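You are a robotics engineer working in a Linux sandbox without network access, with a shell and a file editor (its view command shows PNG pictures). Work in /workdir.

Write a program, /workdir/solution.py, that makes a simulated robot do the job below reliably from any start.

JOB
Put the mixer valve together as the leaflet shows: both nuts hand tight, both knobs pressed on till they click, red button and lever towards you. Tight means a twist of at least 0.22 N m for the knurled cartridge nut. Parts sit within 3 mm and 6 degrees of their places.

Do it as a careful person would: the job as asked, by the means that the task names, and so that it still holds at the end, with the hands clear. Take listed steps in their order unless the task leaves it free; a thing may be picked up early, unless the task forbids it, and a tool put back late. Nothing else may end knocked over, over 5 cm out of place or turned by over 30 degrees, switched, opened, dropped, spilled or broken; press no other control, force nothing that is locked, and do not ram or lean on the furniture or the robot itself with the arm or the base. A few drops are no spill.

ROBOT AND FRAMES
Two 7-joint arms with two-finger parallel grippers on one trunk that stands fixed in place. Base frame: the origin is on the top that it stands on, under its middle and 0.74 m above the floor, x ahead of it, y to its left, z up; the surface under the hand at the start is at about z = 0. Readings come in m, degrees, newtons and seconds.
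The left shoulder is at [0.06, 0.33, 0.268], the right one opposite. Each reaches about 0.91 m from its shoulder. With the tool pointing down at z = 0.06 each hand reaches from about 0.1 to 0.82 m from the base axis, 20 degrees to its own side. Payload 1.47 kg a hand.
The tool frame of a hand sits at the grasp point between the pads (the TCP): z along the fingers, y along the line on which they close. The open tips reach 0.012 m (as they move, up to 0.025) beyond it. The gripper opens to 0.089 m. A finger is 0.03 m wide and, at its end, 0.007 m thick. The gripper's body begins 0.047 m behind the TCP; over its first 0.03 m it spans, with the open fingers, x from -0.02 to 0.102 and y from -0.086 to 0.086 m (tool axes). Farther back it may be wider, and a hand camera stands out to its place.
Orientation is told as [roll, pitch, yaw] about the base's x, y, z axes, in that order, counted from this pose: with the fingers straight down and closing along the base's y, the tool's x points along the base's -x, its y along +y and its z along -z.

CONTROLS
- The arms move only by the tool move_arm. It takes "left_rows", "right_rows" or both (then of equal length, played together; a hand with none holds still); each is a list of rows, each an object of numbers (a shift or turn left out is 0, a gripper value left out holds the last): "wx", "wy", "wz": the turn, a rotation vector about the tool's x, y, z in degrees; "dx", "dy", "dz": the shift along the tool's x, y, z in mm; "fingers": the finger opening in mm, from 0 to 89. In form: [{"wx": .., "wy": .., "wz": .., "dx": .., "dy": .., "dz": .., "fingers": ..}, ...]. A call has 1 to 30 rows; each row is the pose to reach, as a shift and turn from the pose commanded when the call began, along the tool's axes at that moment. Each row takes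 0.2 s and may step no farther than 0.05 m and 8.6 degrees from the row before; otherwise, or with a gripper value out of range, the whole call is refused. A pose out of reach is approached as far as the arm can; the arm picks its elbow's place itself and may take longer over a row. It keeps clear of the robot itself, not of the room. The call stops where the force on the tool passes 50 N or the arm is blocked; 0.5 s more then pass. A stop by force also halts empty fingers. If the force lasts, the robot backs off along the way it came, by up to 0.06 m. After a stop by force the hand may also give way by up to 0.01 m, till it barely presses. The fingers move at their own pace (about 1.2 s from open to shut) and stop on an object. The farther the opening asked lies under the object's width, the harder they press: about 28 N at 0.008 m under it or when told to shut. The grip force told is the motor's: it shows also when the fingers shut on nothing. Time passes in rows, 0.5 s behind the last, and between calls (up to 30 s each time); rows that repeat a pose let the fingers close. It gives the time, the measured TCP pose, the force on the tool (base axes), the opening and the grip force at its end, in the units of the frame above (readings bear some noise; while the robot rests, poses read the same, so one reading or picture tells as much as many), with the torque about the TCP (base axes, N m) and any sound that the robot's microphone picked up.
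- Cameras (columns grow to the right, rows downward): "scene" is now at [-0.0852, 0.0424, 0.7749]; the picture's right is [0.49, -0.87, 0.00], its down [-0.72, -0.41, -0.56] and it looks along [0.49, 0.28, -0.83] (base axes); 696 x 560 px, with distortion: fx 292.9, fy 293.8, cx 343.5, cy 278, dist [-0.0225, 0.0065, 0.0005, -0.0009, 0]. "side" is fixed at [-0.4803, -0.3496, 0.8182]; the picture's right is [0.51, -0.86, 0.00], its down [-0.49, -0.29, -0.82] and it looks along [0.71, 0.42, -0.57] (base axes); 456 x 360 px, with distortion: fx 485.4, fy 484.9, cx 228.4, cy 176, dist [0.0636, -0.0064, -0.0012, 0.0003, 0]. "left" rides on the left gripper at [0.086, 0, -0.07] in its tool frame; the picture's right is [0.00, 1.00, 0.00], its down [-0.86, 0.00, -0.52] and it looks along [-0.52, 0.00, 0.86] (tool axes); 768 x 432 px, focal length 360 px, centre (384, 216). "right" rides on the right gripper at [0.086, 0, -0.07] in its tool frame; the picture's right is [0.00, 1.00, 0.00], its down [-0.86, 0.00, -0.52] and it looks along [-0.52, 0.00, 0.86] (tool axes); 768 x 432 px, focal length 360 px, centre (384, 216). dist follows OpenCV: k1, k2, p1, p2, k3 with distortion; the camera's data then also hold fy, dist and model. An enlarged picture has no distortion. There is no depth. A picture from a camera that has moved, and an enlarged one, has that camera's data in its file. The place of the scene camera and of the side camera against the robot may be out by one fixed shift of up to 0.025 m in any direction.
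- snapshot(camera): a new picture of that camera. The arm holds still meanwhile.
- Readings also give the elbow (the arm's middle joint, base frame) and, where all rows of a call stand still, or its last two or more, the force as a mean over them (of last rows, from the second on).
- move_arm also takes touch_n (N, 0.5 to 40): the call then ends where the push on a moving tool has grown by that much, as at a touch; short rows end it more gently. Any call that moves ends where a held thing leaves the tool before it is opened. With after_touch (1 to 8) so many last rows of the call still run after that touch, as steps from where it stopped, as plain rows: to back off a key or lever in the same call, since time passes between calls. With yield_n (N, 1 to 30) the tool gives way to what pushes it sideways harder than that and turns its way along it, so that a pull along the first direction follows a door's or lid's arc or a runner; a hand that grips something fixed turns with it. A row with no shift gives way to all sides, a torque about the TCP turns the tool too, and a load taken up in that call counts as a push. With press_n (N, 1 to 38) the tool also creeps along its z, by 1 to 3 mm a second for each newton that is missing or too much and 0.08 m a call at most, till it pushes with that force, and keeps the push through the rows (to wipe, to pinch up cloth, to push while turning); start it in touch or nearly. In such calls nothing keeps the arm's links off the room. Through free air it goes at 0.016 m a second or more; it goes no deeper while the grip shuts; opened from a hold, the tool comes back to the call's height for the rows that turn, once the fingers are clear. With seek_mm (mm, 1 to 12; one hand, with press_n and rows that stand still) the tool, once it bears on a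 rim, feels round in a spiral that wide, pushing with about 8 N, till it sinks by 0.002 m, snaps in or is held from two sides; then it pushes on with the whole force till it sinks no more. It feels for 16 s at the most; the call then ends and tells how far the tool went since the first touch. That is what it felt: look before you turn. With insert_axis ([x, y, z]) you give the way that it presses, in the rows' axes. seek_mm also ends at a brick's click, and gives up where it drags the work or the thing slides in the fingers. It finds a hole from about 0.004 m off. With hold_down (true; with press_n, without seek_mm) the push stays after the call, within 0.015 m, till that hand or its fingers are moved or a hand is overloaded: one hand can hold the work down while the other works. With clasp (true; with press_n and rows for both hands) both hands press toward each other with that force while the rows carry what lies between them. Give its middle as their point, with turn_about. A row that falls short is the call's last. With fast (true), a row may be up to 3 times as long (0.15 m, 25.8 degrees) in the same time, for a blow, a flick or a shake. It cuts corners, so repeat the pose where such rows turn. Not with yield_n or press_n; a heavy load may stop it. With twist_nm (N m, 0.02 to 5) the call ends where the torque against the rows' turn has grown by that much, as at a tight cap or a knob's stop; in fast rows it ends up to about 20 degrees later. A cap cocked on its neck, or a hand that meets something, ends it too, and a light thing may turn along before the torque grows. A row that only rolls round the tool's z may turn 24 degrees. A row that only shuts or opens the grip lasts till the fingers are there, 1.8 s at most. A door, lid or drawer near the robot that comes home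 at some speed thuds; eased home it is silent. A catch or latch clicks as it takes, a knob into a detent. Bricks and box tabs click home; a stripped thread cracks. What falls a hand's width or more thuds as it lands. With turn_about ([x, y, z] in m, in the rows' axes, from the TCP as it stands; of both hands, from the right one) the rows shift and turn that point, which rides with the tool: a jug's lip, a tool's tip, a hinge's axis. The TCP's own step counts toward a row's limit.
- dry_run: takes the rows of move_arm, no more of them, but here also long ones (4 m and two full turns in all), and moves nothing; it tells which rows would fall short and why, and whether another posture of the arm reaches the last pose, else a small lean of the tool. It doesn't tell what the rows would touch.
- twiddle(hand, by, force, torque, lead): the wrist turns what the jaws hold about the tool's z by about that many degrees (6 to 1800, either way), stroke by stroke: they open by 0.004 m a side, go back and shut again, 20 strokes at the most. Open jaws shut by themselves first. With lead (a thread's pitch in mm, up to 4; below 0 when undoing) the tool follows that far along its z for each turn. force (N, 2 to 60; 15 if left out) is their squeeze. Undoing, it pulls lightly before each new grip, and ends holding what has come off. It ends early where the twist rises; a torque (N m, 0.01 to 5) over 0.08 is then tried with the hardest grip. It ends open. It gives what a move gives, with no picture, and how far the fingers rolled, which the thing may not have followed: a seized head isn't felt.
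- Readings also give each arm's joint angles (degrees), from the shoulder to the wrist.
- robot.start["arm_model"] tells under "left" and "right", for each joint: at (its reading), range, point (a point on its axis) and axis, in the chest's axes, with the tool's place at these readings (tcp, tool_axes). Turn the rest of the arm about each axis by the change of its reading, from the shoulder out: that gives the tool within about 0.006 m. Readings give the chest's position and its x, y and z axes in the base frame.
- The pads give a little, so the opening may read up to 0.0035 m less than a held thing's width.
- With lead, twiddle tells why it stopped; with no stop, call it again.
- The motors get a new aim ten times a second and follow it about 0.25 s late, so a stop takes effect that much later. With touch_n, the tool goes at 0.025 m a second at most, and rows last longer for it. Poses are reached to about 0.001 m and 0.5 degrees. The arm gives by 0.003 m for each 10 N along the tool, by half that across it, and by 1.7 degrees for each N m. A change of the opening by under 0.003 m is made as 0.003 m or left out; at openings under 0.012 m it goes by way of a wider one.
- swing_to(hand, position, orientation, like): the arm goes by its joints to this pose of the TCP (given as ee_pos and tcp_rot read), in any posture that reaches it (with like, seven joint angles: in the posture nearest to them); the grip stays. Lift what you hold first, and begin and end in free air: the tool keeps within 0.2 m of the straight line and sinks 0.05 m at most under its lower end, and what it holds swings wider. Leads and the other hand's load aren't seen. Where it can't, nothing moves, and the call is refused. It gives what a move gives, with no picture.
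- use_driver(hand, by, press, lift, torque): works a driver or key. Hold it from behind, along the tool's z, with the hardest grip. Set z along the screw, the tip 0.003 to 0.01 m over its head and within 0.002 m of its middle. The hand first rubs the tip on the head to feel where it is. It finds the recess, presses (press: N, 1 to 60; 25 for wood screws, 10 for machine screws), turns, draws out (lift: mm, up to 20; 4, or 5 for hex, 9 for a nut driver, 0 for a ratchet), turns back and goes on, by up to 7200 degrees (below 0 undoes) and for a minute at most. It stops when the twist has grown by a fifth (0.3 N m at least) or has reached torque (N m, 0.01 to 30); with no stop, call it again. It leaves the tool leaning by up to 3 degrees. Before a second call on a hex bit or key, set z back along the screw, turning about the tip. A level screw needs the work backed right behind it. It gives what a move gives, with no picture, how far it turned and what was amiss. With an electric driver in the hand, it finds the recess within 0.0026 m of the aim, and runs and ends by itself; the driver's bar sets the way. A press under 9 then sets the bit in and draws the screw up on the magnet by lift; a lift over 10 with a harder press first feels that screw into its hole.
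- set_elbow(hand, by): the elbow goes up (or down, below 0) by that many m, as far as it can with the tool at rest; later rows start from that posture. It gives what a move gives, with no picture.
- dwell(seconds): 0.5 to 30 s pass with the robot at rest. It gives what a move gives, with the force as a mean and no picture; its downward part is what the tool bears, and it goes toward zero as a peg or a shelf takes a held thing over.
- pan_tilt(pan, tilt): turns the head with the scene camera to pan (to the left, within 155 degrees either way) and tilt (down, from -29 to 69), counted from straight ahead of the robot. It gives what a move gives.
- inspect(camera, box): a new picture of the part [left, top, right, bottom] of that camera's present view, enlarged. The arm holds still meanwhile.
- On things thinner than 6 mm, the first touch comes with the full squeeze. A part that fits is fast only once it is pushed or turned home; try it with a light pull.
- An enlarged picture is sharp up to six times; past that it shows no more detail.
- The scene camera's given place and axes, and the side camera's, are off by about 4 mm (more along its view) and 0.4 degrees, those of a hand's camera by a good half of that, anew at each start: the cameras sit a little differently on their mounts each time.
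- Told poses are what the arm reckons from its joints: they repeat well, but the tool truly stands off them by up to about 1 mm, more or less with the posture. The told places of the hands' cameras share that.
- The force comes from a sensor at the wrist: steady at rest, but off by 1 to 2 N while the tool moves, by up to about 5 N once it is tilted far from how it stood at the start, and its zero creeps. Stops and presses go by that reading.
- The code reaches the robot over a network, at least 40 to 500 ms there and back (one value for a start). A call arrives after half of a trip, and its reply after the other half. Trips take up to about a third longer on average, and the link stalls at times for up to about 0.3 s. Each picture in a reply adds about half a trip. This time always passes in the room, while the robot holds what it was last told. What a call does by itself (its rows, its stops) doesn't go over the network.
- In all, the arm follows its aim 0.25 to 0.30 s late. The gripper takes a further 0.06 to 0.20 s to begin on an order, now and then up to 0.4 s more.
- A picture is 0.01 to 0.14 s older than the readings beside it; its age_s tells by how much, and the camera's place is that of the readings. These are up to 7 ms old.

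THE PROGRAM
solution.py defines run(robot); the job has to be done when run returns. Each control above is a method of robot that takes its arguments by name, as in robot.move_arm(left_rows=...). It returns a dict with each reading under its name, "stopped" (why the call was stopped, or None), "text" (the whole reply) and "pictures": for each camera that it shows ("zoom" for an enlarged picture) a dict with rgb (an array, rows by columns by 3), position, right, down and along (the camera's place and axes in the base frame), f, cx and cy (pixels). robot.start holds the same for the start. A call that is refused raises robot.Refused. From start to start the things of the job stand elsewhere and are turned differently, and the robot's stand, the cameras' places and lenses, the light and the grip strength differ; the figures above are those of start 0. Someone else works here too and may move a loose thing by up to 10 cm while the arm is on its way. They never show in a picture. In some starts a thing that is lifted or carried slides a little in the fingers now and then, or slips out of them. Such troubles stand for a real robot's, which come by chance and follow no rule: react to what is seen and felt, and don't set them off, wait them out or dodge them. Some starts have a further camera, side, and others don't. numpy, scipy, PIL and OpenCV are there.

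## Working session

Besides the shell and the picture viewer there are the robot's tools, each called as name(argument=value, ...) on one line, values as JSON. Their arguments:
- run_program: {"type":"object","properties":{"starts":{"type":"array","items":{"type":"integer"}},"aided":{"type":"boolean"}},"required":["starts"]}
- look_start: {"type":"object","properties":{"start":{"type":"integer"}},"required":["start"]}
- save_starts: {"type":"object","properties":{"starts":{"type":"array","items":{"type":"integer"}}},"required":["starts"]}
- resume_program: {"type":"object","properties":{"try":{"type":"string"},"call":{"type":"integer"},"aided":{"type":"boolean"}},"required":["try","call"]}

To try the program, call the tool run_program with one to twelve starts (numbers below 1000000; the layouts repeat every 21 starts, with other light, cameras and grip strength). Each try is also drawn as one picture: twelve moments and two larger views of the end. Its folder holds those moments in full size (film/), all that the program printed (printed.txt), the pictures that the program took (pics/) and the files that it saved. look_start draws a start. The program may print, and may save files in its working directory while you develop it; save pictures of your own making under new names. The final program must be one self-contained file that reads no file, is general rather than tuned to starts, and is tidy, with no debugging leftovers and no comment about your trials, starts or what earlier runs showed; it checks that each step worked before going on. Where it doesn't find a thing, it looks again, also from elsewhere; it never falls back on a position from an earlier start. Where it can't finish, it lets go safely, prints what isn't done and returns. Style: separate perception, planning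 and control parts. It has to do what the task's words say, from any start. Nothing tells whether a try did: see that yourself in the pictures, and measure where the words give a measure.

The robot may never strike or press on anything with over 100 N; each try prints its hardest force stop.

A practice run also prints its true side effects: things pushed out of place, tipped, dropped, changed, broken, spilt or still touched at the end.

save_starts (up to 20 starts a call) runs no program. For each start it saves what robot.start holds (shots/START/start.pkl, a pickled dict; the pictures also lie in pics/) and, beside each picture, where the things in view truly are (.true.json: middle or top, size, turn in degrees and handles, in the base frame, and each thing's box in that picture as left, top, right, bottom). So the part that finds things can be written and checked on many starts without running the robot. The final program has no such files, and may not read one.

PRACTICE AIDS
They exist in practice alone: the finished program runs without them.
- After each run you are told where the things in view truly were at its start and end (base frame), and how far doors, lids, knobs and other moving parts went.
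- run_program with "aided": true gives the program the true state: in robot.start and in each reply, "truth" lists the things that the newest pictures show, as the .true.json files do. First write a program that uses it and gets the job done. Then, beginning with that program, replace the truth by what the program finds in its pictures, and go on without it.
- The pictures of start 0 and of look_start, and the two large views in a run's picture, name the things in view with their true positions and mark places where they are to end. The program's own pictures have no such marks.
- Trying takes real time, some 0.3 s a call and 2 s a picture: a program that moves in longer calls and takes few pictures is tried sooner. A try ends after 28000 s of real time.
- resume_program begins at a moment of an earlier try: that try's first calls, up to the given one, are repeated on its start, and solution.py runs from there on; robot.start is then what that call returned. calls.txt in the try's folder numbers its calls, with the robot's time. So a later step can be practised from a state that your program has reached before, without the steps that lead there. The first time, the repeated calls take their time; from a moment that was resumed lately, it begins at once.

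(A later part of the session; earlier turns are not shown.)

run_program(starts=[412,413,414,415,416,417,418,419,420,421,422,423])

```text
start 412: the program ran to its end; ended at 671 s after 267 calls; force stops 0; side effects: none; picture: runs/036_start412/film.png
truly, at the start (base frame, m): white thermostatic cartridge middle [0.14, 0.138, 0.031], turned 130.0 degrees; chrome sleeve middle [0.364, 0.333, 0.023], turned 178.0 degrees; blue flow cartridge middle [0.481, 0.141, 0.031], turned -172.0 degrees; chrome sleeve middle [0.14, -0.033, 0.023], turned -65.0 degrees; red stop ring middle [0.217, 0.152, 0.005], turned 56.0 degrees; chrome face plate middle [0.29, 0.446, 0.005], turned -162.0 degrees; knurled cartridge nut middle [0.165, 0.27, 0.008], turned 87.0 degrees; temperature knob middle [0.523, 0.376, 0.015], turned 116.0 degrees; knurled cartridge nut middle [0.09, 0.089, 0.008], turned -110.0 degrees; lever knob middle [0.229, 0.006, 0.015], turned 93.0 degrees; leaflet middle [0.489, -0.034, 0.133], turned -137.0 degrees
truly, at the end (base frame, m): white thermostatic cartridge middle [0.355, 0.171, 0.079], turned 115.0 degrees; chrome sleeve middle [0.355, 0.171, 0.071], turned 73.0 degrees; blue flow cartridge middle [0.296, 0.112, 0.079], turned -157.0 degrees; chrome sleeve middle [0.296, 0.112, 0.071], turned -20.0 degrees; red stop ring middle [0.355, 0.171, 0.086], turned 41.0 degrees; chrome face plate middle [0.325, 0.14, 0.073], turned -135.0 degrees; knurled cartridge nut middle [0.355, 0.171, 0.074], turned -66.0 degrees; temperature knob middle [0.353, 0.173, 0.109], turned -135.0 degrees; knurled cartridge nut middle [0.296, 0.112, 0.074], turned -143.0 degrees; lever knob middle [0.286, 0.121, 0.109], turned -132.0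 degrees; leaflet middle [0.489, -0.034, 0.133], turned -137.0 degrees
The mixer valve is assembled.

start 413: the program ran to its end; ended at 653 s after 244 calls; force stops 0; side effects: none; picture: runs/036_start413/film.png
truly, at the start (base frame, m): white thermostatic cartridge middle [0.481, 0.094, 0.031], turned -130.0 degrees; chrome sleeve middle [0.604, 0.45, 0.023], turned -109.0 degrees; blue flow cartridge middle [0.44, 0.307, 0.031], turned -90.0 degrees; chrome sleeve middle [0.106, 0.018, 0.023], turned -138.0 degrees; red stop ring middle [0.351, 0.331, 0.005], turned 127.0 degrees; chrome face plate middle [0.205, 0.174, 0.011], turned -71.0 degrees; knurled cartridge nut middle [0.466, 0.355, 0.008], turned 37.0 degrees; temperature knob middle [0.515, 0.274, 0.015], turned -68.0 degrees; knurled cartridge nut middle [0.173, -0.177, 0.008], turned -129.0 degrees; lever knob middle [0.329, -0.061, 0.015], turned -16.0 degrees; leaflet middle [0.566, -0.055, 0.133], turned -131.0 degrees
truly, at the end (base frame, m): white thermostatic cartridge middle [0.426, 0.171, 0.079], turned -115.0 degrees; chrome sleeve middle [0.425, 0.171, 0.071], turned -124.0 degrees; blue flow cartridge middle [0.366, 0.111, 0.079], turned -120.0 degrees; chrome sleeve middle [0.366, 0.112, 0.071], turned 178.0 degrees; red stop ring middle [0.426, 0.171, 0.086], turned 7.0 degrees; chrome face plate middle [0.396, 0.141, 0.073], turned -135.0 degrees; knurled cartridge nut middle [0.426, 0.171, 0.074], turned 2.0 degrees; temperature knob middle [0.424, 0.173, 0.109], turned -135.0 degrees; knurled cartridge nut middle [0.366, 0.112, 0.074], turned -69.0 degrees; lever knob middle [0.357, 0.122, 0.109], turned -136.0 degrees
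The mixer valve is assembled.

start 414: the program ran to its end; ended at 621 s after 294 calls; force stops 0; side effects: none; picture: runs/036_start414/film.png
truly, at the start (base frame, m): white thermostatic cartridge middle [0.223, 0.081, 0.031], turned 157.0 degrees; chrome sleeve middle [0.52, 0.345, 0.023], turned -179.0 degrees; blue flow cartridge middle [0.315, 0.339, 0.031], turned 67.0 degrees; chrome sleeve middle [0.343, -0.031, 0.023], turned -7.0 degrees; red stop ring middle [0.201, 0.342, 0.005], turned -55.0 degrees; chrome face plate middle [0.212, 0.34, 0.013], turned 138.0 degrees; knurled cartridge nut middle [0.559, 0.215, 0.008], turned 6.0 degrees; temperature knob middle [0.692, 0.288, 0.015], turned 140.0 degrees; knurled cartridge nut middle [0.207, 0.208, 0.008], turned -10.0 degrees; lever knob middle [0.232, -0.019, 0.015], turned -85.0 degrees; leaflet middle [0.545, -0.061, 0.133], turned -138.0 degrees
truly, at the end (base frame, m): white thermostatic cartridge middle [0.426, 0.171, 0.079], turned 135.0 degrees; chrome sleeve middle [0.367, 0.112, 0.071], turned 106.0 degrees; blue flow cartridge middle [0.366, 0.111, 0.079], turned 52.0 degrees; chrome sleeve middle [0.426, 0.171, 0.071], turned 2.0 degrees; red stop ring middle [0.426, 0.171, 0.086], turned -71.0 degrees; chrome face plate middle [0.396, 0.142, 0.073], turned -135.0 degrees; knurled cartridge nut middle [0.366, 0.112, 0.074], turned 2.0 degrees; temperature knob middle [0.424, 0.173, 0.109], turned -136.0 degrees; knurled cartridge nut middle [0.426, 0.171, 0.074], turned 14.0 degrees; lever knob middle [0.357, 0.121, 0.109], turned -136.0 degrees
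Setback: the fingers missed the sleeve.
The mixer valve is assembled.

start 415: the program ran to its end; ended at 693 s after 314 calls; force stops 0; side effects: none; picture: runs/036_start415/film.png
truly, at the start (base frame, m): white thermostatic cartridge middle [0.34, -0.021, 0.031], turned -137.0 degrees; chrome sleeve middle [0.341, 0.213, 0.023], turned -15.0 degrees; blue flow cartridge middle [0.503, 0.147, 0.031], turned -65.0 degrees; chrome sleeve middle [0.336, -0.144, 0.023], turned 64.0 degrees; red stop ring middle [0.64, 0.299, 0.005], turned -101.0 degrees; chrome face plate middle [0.372, 0.349, 0.005], turned 162.0 degrees; knurled cartridge nut middle [0.498, 0.28, 0.008], turned 178.0 degrees; temperature knob middle [0.582, 0.34, 0.015], turned -10.0 degrees; knurled cartridge nut middle [0.239, 0.107, 0.008], turned 118.0 degrees; lever knob middle [0.222, 0.001, 0.015], turned 76.0 degrees; leaflet middle [0.624, 0.012, 0.133], turned -132.0 degrees
truly, at the end (base frame, m): white thermostatic cartridge middle [0.426, 0.171, 0.079], turned 69.0 degrees; chrome sleeve middle [0.426, 0.171, 0.071], turned -45.0 degrees; blue flow cartridge middle [0.367, 0.112, 0.079], turned -125.0 degrees; chrome sleeve middle [0.366, 0.111, 0.071], turned 64.0 degrees; red stop ring middle [0.426, 0.171, 0.086], turned 169.0 degrees; chrome face plate middle [0.397, 0.141, 0.073], turned -135.0 degrees; knurled cartridge nut middle [0.426, 0.171, 0.074], turned 152.0 degrees; temperature knob middle [0.424, 0.173, 0.109], turned -136.0 degrees; knurled cartridge nut middle [0.366, 0.112, 0.074], turned 102.0 degrees; lever knob middle [0.357, 0.122, 0.109], turned -138.0 degrees
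Setback: the white cartridge slipped from the fingers.
Setback: the cartridge nut slipped from the fingers.
The mixer valve is assembled.

start 416: the program ran to its end; ended at 680 s after 284 calls; force stops 0; side effects: none; picture: runs/036_start416/film.png
truly, at the start (base frame, m): white thermostatic cartridge middle [0.108, -0.136, 0.031], turned 18.0 degrees; chrome sleeve middle [0.42, 0.292, 0.023], turned 45.0 degrees; blue flow cartridge middle [0.37, 0.265, 0.031], turned -76.0 degrees; chrome sleeve middle [0.3, 0.003, 0.023], turned 144.0 degrees; red stop ring middle [0.441, 0.143, 0.005], turned 122.0 degrees; chrome face plate middle [0.173, 0.197, 0.012], turned 53.0 degrees; knurled cartridge nut middle [0.108, -0.037, 0.008], turned 179.0 degrees; temperature knob middle [0.531, 0.276, 0.015], turned -90.0 degrees; knurled cartridge nut middle [0.222, -0.204, 0.008], turned 175.0 degrees; lever knob middle [-0.042, 0.087, 0.015], turned -38.0 degrees; leaflet middle [0.486, -0.051, 0.133], turned -127.0 degrees
truly, at the end (base frame, m): white thermostatic cartridge middle [0.285, 0.101, 0.079], turned 62.0 degrees; chrome sleeve middle [0.225, 0.041, 0.071], turned 15.0 degrees; blue flow cartridge middle [0.225, 0.041, 0.079], turned -166.0 degrees; chrome sleeve middle [0.284, 0.1, 0.071], turned 144.0 degrees; red stop ring middle [0.285, 0.1, 0.086], turned 107.0 degrees; chrome face plate middle [0.255, 0.07, 0.073], turned -135.0 degrees; knurled cartridge nut middle [0.284, 0.1, 0.074], turned 45.0 degrees; temperature knob middle [0.282, 0.102, 0.109], turned -135.0 degrees; knurled cartridge nut middle [0.225, 0.041, 0.074], turned -171.0 degrees; lever knob middle [0.215, 0.051, 0.109], turned -136.0 degrees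; leaflet middle [0.486, -0.051, 0.133], turned -127.0 degrees
The mixer valve is assembled.

start 417: the program ran to its end; ended at 778 s after 301 calls; force stops 0; side effects: none; picture: runs/036_start417/film.png
truly, at the start (base frame, m): white thermostatic cartridge middle [0.261, 0.185, 0.031], turned 0.0 degrees; chrome sleeve middle [0.535, 0.351, 0.023], turned 122.0 degrees; blue flow cartridge middle [0.323, 0.031, 0.031], turned 159.0 degrees; chrome sleeve middle [0.078, 0.208, 0.023], turned 70.0 degrees; red stop ring middle [0.236, 0.297, 0.005], turned 130.0 degrees; chrome face plate middle [0.388, 0.339, 0.005], turned -23.0 degrees; knurled cartridge nut middle [0.62, 0.335, 0.008], turned 80.0 degrees; temperature knob middle [0.444, 0.138, 0.015], turned 167.0 degrees; knurled cartridge nut middle [0.107, -0.146, 0.008], turned 53.0 degrees; lever knob middle [0.127, -0.014, 0.015], turned 114.0 degrees; leaflet middle [0.498, -0.058, 0.133], turned -141.0 degrees
truly, at the end (base frame, m): white thermostatic cartridge middle [0.355, 0.171, 0.079], turned -15.0 degrees; chrome sleeve middle [0.295, 0.111, 0.071], turned 122.0 degrees; blue flow cartridge middle [0.296, 0.112, 0.079], turned 174.0 degrees; chrome sleeve middle [0.355, 0.171, 0.071], turned -36.0 degrees; red stop ring middle [0.355, 0.171, 0.086], turned 115.0 degrees; chrome face plate middle [0.325, 0.141, 0.073], turned -135.0 degrees; knurled cartridge nut middle [0.296, 0.112, 0.074], turned 1.0 degrees; temperature knob middle [0.353, 0.173, 0.109], turned -134.0 degrees; knurled cartridge nut middle [0.355, 0.171, 0.074], turned 110.0 degrees; lever knob middle [0.286, 0.121, 0.109], turned -134.0 degrees; leaflet middle [0.498, -0.058, 0.133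], turned -141.0 degrees
Setback: the fingers missed the face plate.
The mixer valve is assembled.

start 418: the program ran to its end; ended at 677 s after 250 calls; force stops 0; side effects: none; picture: runs/036_start418/film.png
truly, at the start (base frame, m): white thermostatic cartridge middle [0.339, 0.179, 0.031], turned 165.0 degrees; chrome sleeve middle [0.538, 0.278, 0.023], turned 38.0 degrees; blue flow cartridge middle [0.47, 0.113, 0.031], turned -160.0 degrees; chrome sleeve middle [0.119, 0.012, 0.023], turned 55.0 degrees; red stop ring middle [0.453, 0.333, 0.005], turned -180.0 degrees; chrome face plate middle [0.204, 0.068, 0.005], turned 116.0 degrees; knurled cartridge nut middle [0.616, 0.367, 0.008], turned -36.0 degrees; temperature knob middle [0.395, 0.374, 0.015], turned -147.0 degrees; knurled cartridge nut middle [0.209, 0.239, 0.008], turned -133.0 degrees; lever knob middle [0.289, -0.159, 0.015], turned -122.0 degrees; leaflet middle [0.634, 0.038, 0.133], turned -133.0 degrees
truly, at the end (base frame, m): white thermostatic cartridge middle [0.426, 0.171, 0.079], turned 165.0 degrees; chrome sleeve middle [0.366, 0.111, 0.071], turned 8.0 degrees; blue flow cartridge middle [0.367, 0.112, 0.079], turned -145.0 degrees; chrome sleeve middle [0.426, 0.171, 0.071], turned 176.0 degrees; red stop ring middle [0.426, 0.171, 0.086], turned 150.0 degrees; chrome face plate middle [0.396, 0.142, 0.073], turned -135.0 degrees; knurled cartridge nut middle [0.366, 0.112, 0.074], turned -51.0 degrees; temperature knob middle [0.424, 0.173, 0.109], turned -136.0 degrees; knurled cartridge nut middle [0.426, 0.171, 0.074], turned 179.0 degrees; lever knob middle [0.357, 0.121, 0.109], turned -134.0 degrees
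The mixer valve is assembled.

start 419: the program ran to its end; ended at 649 s after 265 calls; force stops 0; side effects: none; picture: runs/036_start419/film.png
truly, at the start (base frame, m): white thermostatic cartridge middle [0.266, 0.052, 0.031], turned -79.0 degrees; chrome sleeve middle [0.464, 0.346, 0.023], turned 42.0 degrees; blue flow cartridge middle [0.542, 0.143, 0.031], turned 47.0 degrees; chrome sleeve middle [0.41, 0.028, 0.023], turned 155.0 degrees; red stop ring middle [0.337, 0.192, 0.005], turned 76.0 degrees; chrome face plate middle [0.258, 0.277, 0.011], turned 86.0 degrees; knurled cartridge nut middle [0.624, 0.402, 0.008], turned 47.0 degrees; temperature knob middle [0.515, 0.436, 0.015], turned -38.0 degrees; knurled cartridge nut middle [0.301, -0.041, 0.008], turned -14.0 degrees; lever knob middle [0.129, 0.121, 0.015], turned 33.0 degrees; leaflet middle [0.565, -0.043, 0.133], turned -141.0 degrees
truly, at the end (base frame, m): white thermostatic cartridge middle [0.426, 0.171, 0.079], turned -79.0 degrees; chrome sleeve middle [0.366, 0.112, 0.071], turned 12.0 degrees; blue flow cartridge middle [0.366, 0.112, 0.079], turned 47.0 degrees; chrome sleeve middle [0.425, 0.171, 0.071], turned 170.0 degrees; red stop ring middle [0.426, 0.171, 0.086], turned 61.0 degrees; chrome face plate middle [0.395, 0.142, 0.073], turned -135.0 degrees; knurled cartridge nut middle [0.426, 0.171, 0.074], turned 44.0 degrees; temperature knob middle [0.424, 0.173, 0.109], turned -136.0 degrees; knurled cartridge nut middle [0.366, 0.112, 0.074], turned -13.0 degrees; lever knob middle [0.357, 0.121, 0.109], turned -136.0 degrees
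Setback: the fingers missed the cartridge nut.
The mixer valve is assembled.

start 420: the program ran to its end; ended at 741 s after 315 calls; force stops 0; side effects: none; picture: runs/036_start420/film.png
truly, at the start (base frame, m): white thermostatic cartridge middle [0.178, -0.085, 0.031], turned 144.0 degrees; chrome sleeve middle [0.485, 0.102, 0.023], turned -135.0 degrees; blue flow cartridge middle [0.705, 0.399, 0.031], turned 117.0 degrees; chrome sleeve middle [0.241, -0.106, 0.023], turned -159.0 degrees; red stop ring middle [0.605, 0.391, 0.005], turned -111.0 degrees; chrome face plate middle [0.355, 0.444, 0.005], turned -26.0 degrees; knurled cartridge nut middle [0.545, 0.307, 0.008], turned -95.0 degrees; temperature knob middle [0.51, 0.475, 0.015], turned 154.0 degrees; knurled cartridge nut middle [0.134, 0.019, 0.008], turned 37.0 degrees; lever knob middle [0.237, 0.354, 0.015], turned -168.0 degrees; leaflet middle [0.563, -0.05, 0.133], turned -127.0 degrees
truly, at the end (base frame, m): white thermostatic cartridge middle [0.426, 0.171, 0.079], turned 174.0 degrees; chrome sleeve middle [0.426, 0.171, 0.071], turned -120.0 degrees; blue flow cartridge middle [0.366, 0.111, 0.079], turned 56.0 degrees; chrome sleeve middle [0.367, 0.111, 0.071], turned 51.0 degrees; red stop ring middle [0.426, 0.171, 0.086], turned -162.0 degrees; chrome face plate middle [0.396, 0.141, 0.073], turned -135.0 degrees; knurled cartridge nut middle [0.366, 0.112, 0.074], turned -111.0 degrees; temperature knob middle [0.424, 0.173, 0.109], turned -135.0 degrees; knurled cartridge nut middle [0.426, 0.171, 0.074], turned 79.0 degrees; lever knob middle [0.357, 0.121, 0.109], turned -135.0 degrees
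Setback: the sleeve slipped from the fingers.
Setback: the sleeve slipped from the fingers.
Setback: the temperature knob slipped from the fingers.
The mixer valve is assembled.

start 421: the program ran to its end; ended at 660 s after 273 calls; force stops 0; side effects: none; picture: runs/036_start421/film.png
truly, at the start (base frame, m): white thermostatic cartridge middle [0.469, -0.523, 0.031], turned 147.0 degrees; chrome sleeve middle [0.166, -0.073, 0.023], turned -110.0 degrees; blue flow cartridge middle [0.034, -0.072, 0.031], turned -73.0 degrees; chrome sleeve middle [0.656, -0.38, 0.023], turned 143.0 degrees; red stop ring middle [0.321, 0.199, 0.005], turned -31.0 degrees; chrome face plate middle [0.205, -0.367, 0.005], turned -151.0 degrees; knurled cartridge nut middle [0.337, -0.039, 0.008], turned 8.0 degrees; temperature knob middle [0.092, -0.152, 0.015], turned 144.0 degrees; knurled cartridge nut middle [0.361, -0.348, 0.008], turned -97.0 degrees; lever knob middle [0.531, -0.339, 0.015], turned -75.0 degrees; leaflet middle [0.523, 0.001, 0.133], turned -49.0 degrees
truly, at the end (base frame, m): white thermostatic cartridge middle [0.324, -0.14, 0.079], turned -153.0 degrees; chrome sleeve middle [0.324, -0.14, 0.071], turned -139.0 degrees; blue flow cartridge middle [0.383, -0.2, 0.079], turned -64.0 degrees; chrome sleeve middle [0.384, -0.2, 0.071], turned 158.0 degrees; red stop ring middle [0.324, -0.14, 0.086], turned -62.0 degrees; chrome face plate middle [0.354, -0.17, 0.073], turned -45.0 degrees; knurled cartridge nut middle [0.324, -0.14, 0.074], turned -70.0 degrees; temperature knob middle [0.322, -0.142, 0.109], turned -44.0 degrees; knurled cartridge nut middle [0.383, -0.199, 0.074], turned -84.0 degrees;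 lever knob middle [0.374, -0.209, 0.109], turned -44.0 degrees; leaflet middle [0.523, 0.001, 0.133], turned -49.0 degrees
The mixer valve is assembled.

start 422: the program ran to its end; ended at 601 s after 256 calls; force stops 0; side effects: none; picture: runs/036_start422/film.png
truly, at the start (base frame, m): white thermostatic cartridge middle [0.443, 0.078, 0.031], turned -45.0 degrees; chrome sleeve middle [0.365, 0.336, 0.023], turned 27.0 degrees; blue flow cartridge middle [0.575, 0.209, 0.031], turned -122.0 degrees; chrome sleeve middle [0.217, 0.02, 0.023], turned -15.0 degrees; red stop ring middle [0.138, 0.099, 0.005], turned 35.0 degrees; chrome face plate middle [0.224, 0.328, 0.005], turned -57.0 degrees; knurled cartridge nut middle [0.603, 0.275, 0.008], turned -178.0 degrees; temperature knob middle [0.527, 0.321, 0.015], turned -107.0 degrees; knurled cartridge nut middle [0.408, 0.268, 0.008], turned 157.0 degrees; lever knob middle [0.256, 0.126, 0.015], turned 82.0 degrees; leaflet middle [0.561, -0.051, 0.133], turned -143.0 degrees
truly, at the end (base frame, m): white thermostatic cartridge middle [0.426, 0.171, 0.079], turned -45.0 degrees; chrome sleeve middle [0.425, 0.171, 0.071], turned 12.0 degrees; blue flow cartridge middle [0.366, 0.111, 0.079], turned -137.0 degrees; chrome sleeve middle [0.366, 0.112, 0.071], turned -30.0 degrees; red stop ring middle [0.426, 0.171, 0.086], turned 5.0 degrees; chrome face plate middle [0.396, 0.142, 0.073], turned -135.0 degrees; knurled cartridge nut middle [0.366, 0.112, 0.074], turned 178.0 degrees; temperature knob middle [0.424, 0.173, 0.109], turned -134.0 degrees; knurled cartridge nut middle [0.426, 0.171, 0.074], turned 139.0 degrees; lever knob middle [0.356, 0.121,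 0.109], turned -134.0 degrees
The mixer valve is assembled.

start 423: the program ran to its end; ended at 611 s after 271 calls; force stops 0; side effects: none; picture: runs/036_start423/film.png
truly, at the start (base frame, m): white thermostatic cartridge middle [0.268, -0.041, 0.031], turned -121.0 degrees; chrome sleeve middle [0.651, 0.284, 0.023], turned -125.0 degrees; blue flow cartridge middle [0.534, 0.505, 0.031], turned -17.0 degrees; chrome sleeve middle [0.254, -0.126, 0.023], turned -19.0 degrees; red stop ring middle [0.36, 0.458, 0.005], turned 32.0 degrees; chrome face plate middle [0.155, 0.221, 0.005], turned 70.0 degrees; knurled cartridge nut middle [0.535, 0.305, 0.008], turned 80.0 degrees; temperature knob middle [0.34, 0.214, 0.015], turned -10.0 degrees; knurled cartridge nut middle [0.256, 0.34, 0.008], turned 95.0 degrees; lever knob middle [0.081, 0.08, 0.015], turned 163.0 degrees; leaflet middle [0.528, 0.022, 0.133], turned -133.0 degrees
truly, at the end (base frame, m): white thermostatic cartridge middle [0.425, 0.171, 0.079], turned -61.0 degrees; chrome sleeve middle [0.367, 0.112, 0.071], turned 174.0 degrees; blue flow cartridge middle [0.366, 0.111, 0.079], turned -92.0 degrees; chrome sleeve middle [0.426, 0.171, 0.071], turned 72.0 degrees; red stop ring middle [0.425, 0.171, 0.086], turned 62.0 degrees; chrome face plate middle [0.397, 0.142, 0.073], turned -135.0 degrees; knurled cartridge nut middle [0.366, 0.112, 0.074], turned 47.0 degrees; temperature knob middle [0.424, 0.173, 0.109], turned -135.0 degrees; knurled cartridge nut middle [0.426, 0.171, 0.074], turned 47.0 degrees; lever knob middle [0.357, 0.121, 0.109], turned -136.0 degrees
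The mixer valve is assembled.
```

```bash
cd /workdir; cmp solution.py runs/036_start420/solution.py && echo same-as-tested; grep -n -i "open(\|pickle\|truth\|imwrite\|\.save\|os\.\|start [0-9]" solution.py; grep -n "print(" solution.py; ls runs/036_start420/pics | grep png | tail -3; cp runs/036_start420/pics/$(ls runs/036_start420/pics | grep png | tail -1) /tmp/last420.png
```

```text
same-as-tested
1978:            print(f"Setback: {reason}.")
2556:        print(f"Stopped: {reason}. Not done: {', '.join(step.name for step in left)}.")
2561:        print(f"The hands may not be clear: {reason}.")
2563:        print("The mixer valve is assembled.")
341_zoom.png
348_zoom.png
355_zoom.png
```

View /workdir/runs/036_start420/film.png

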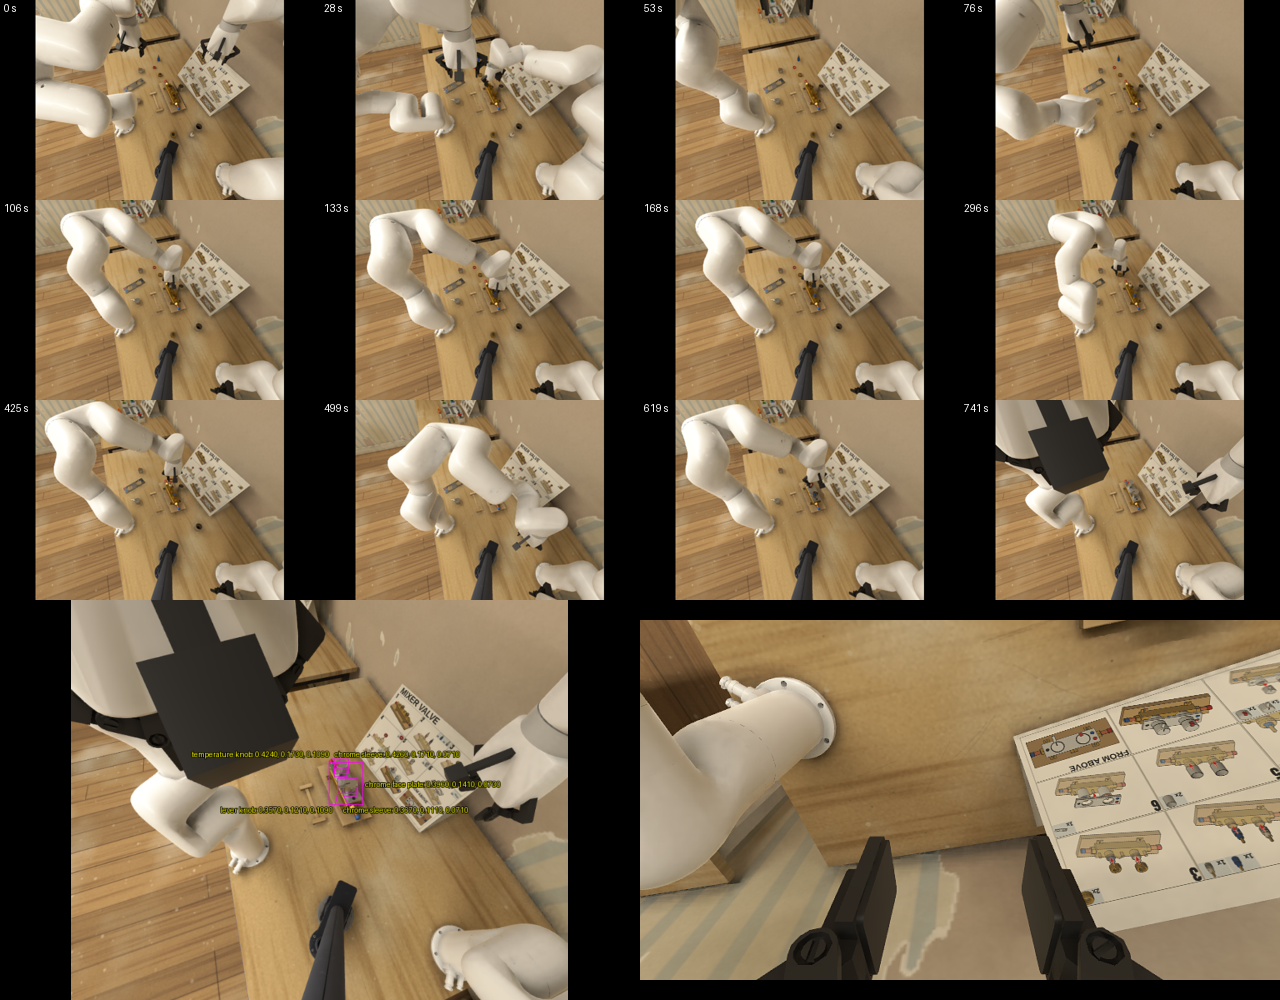

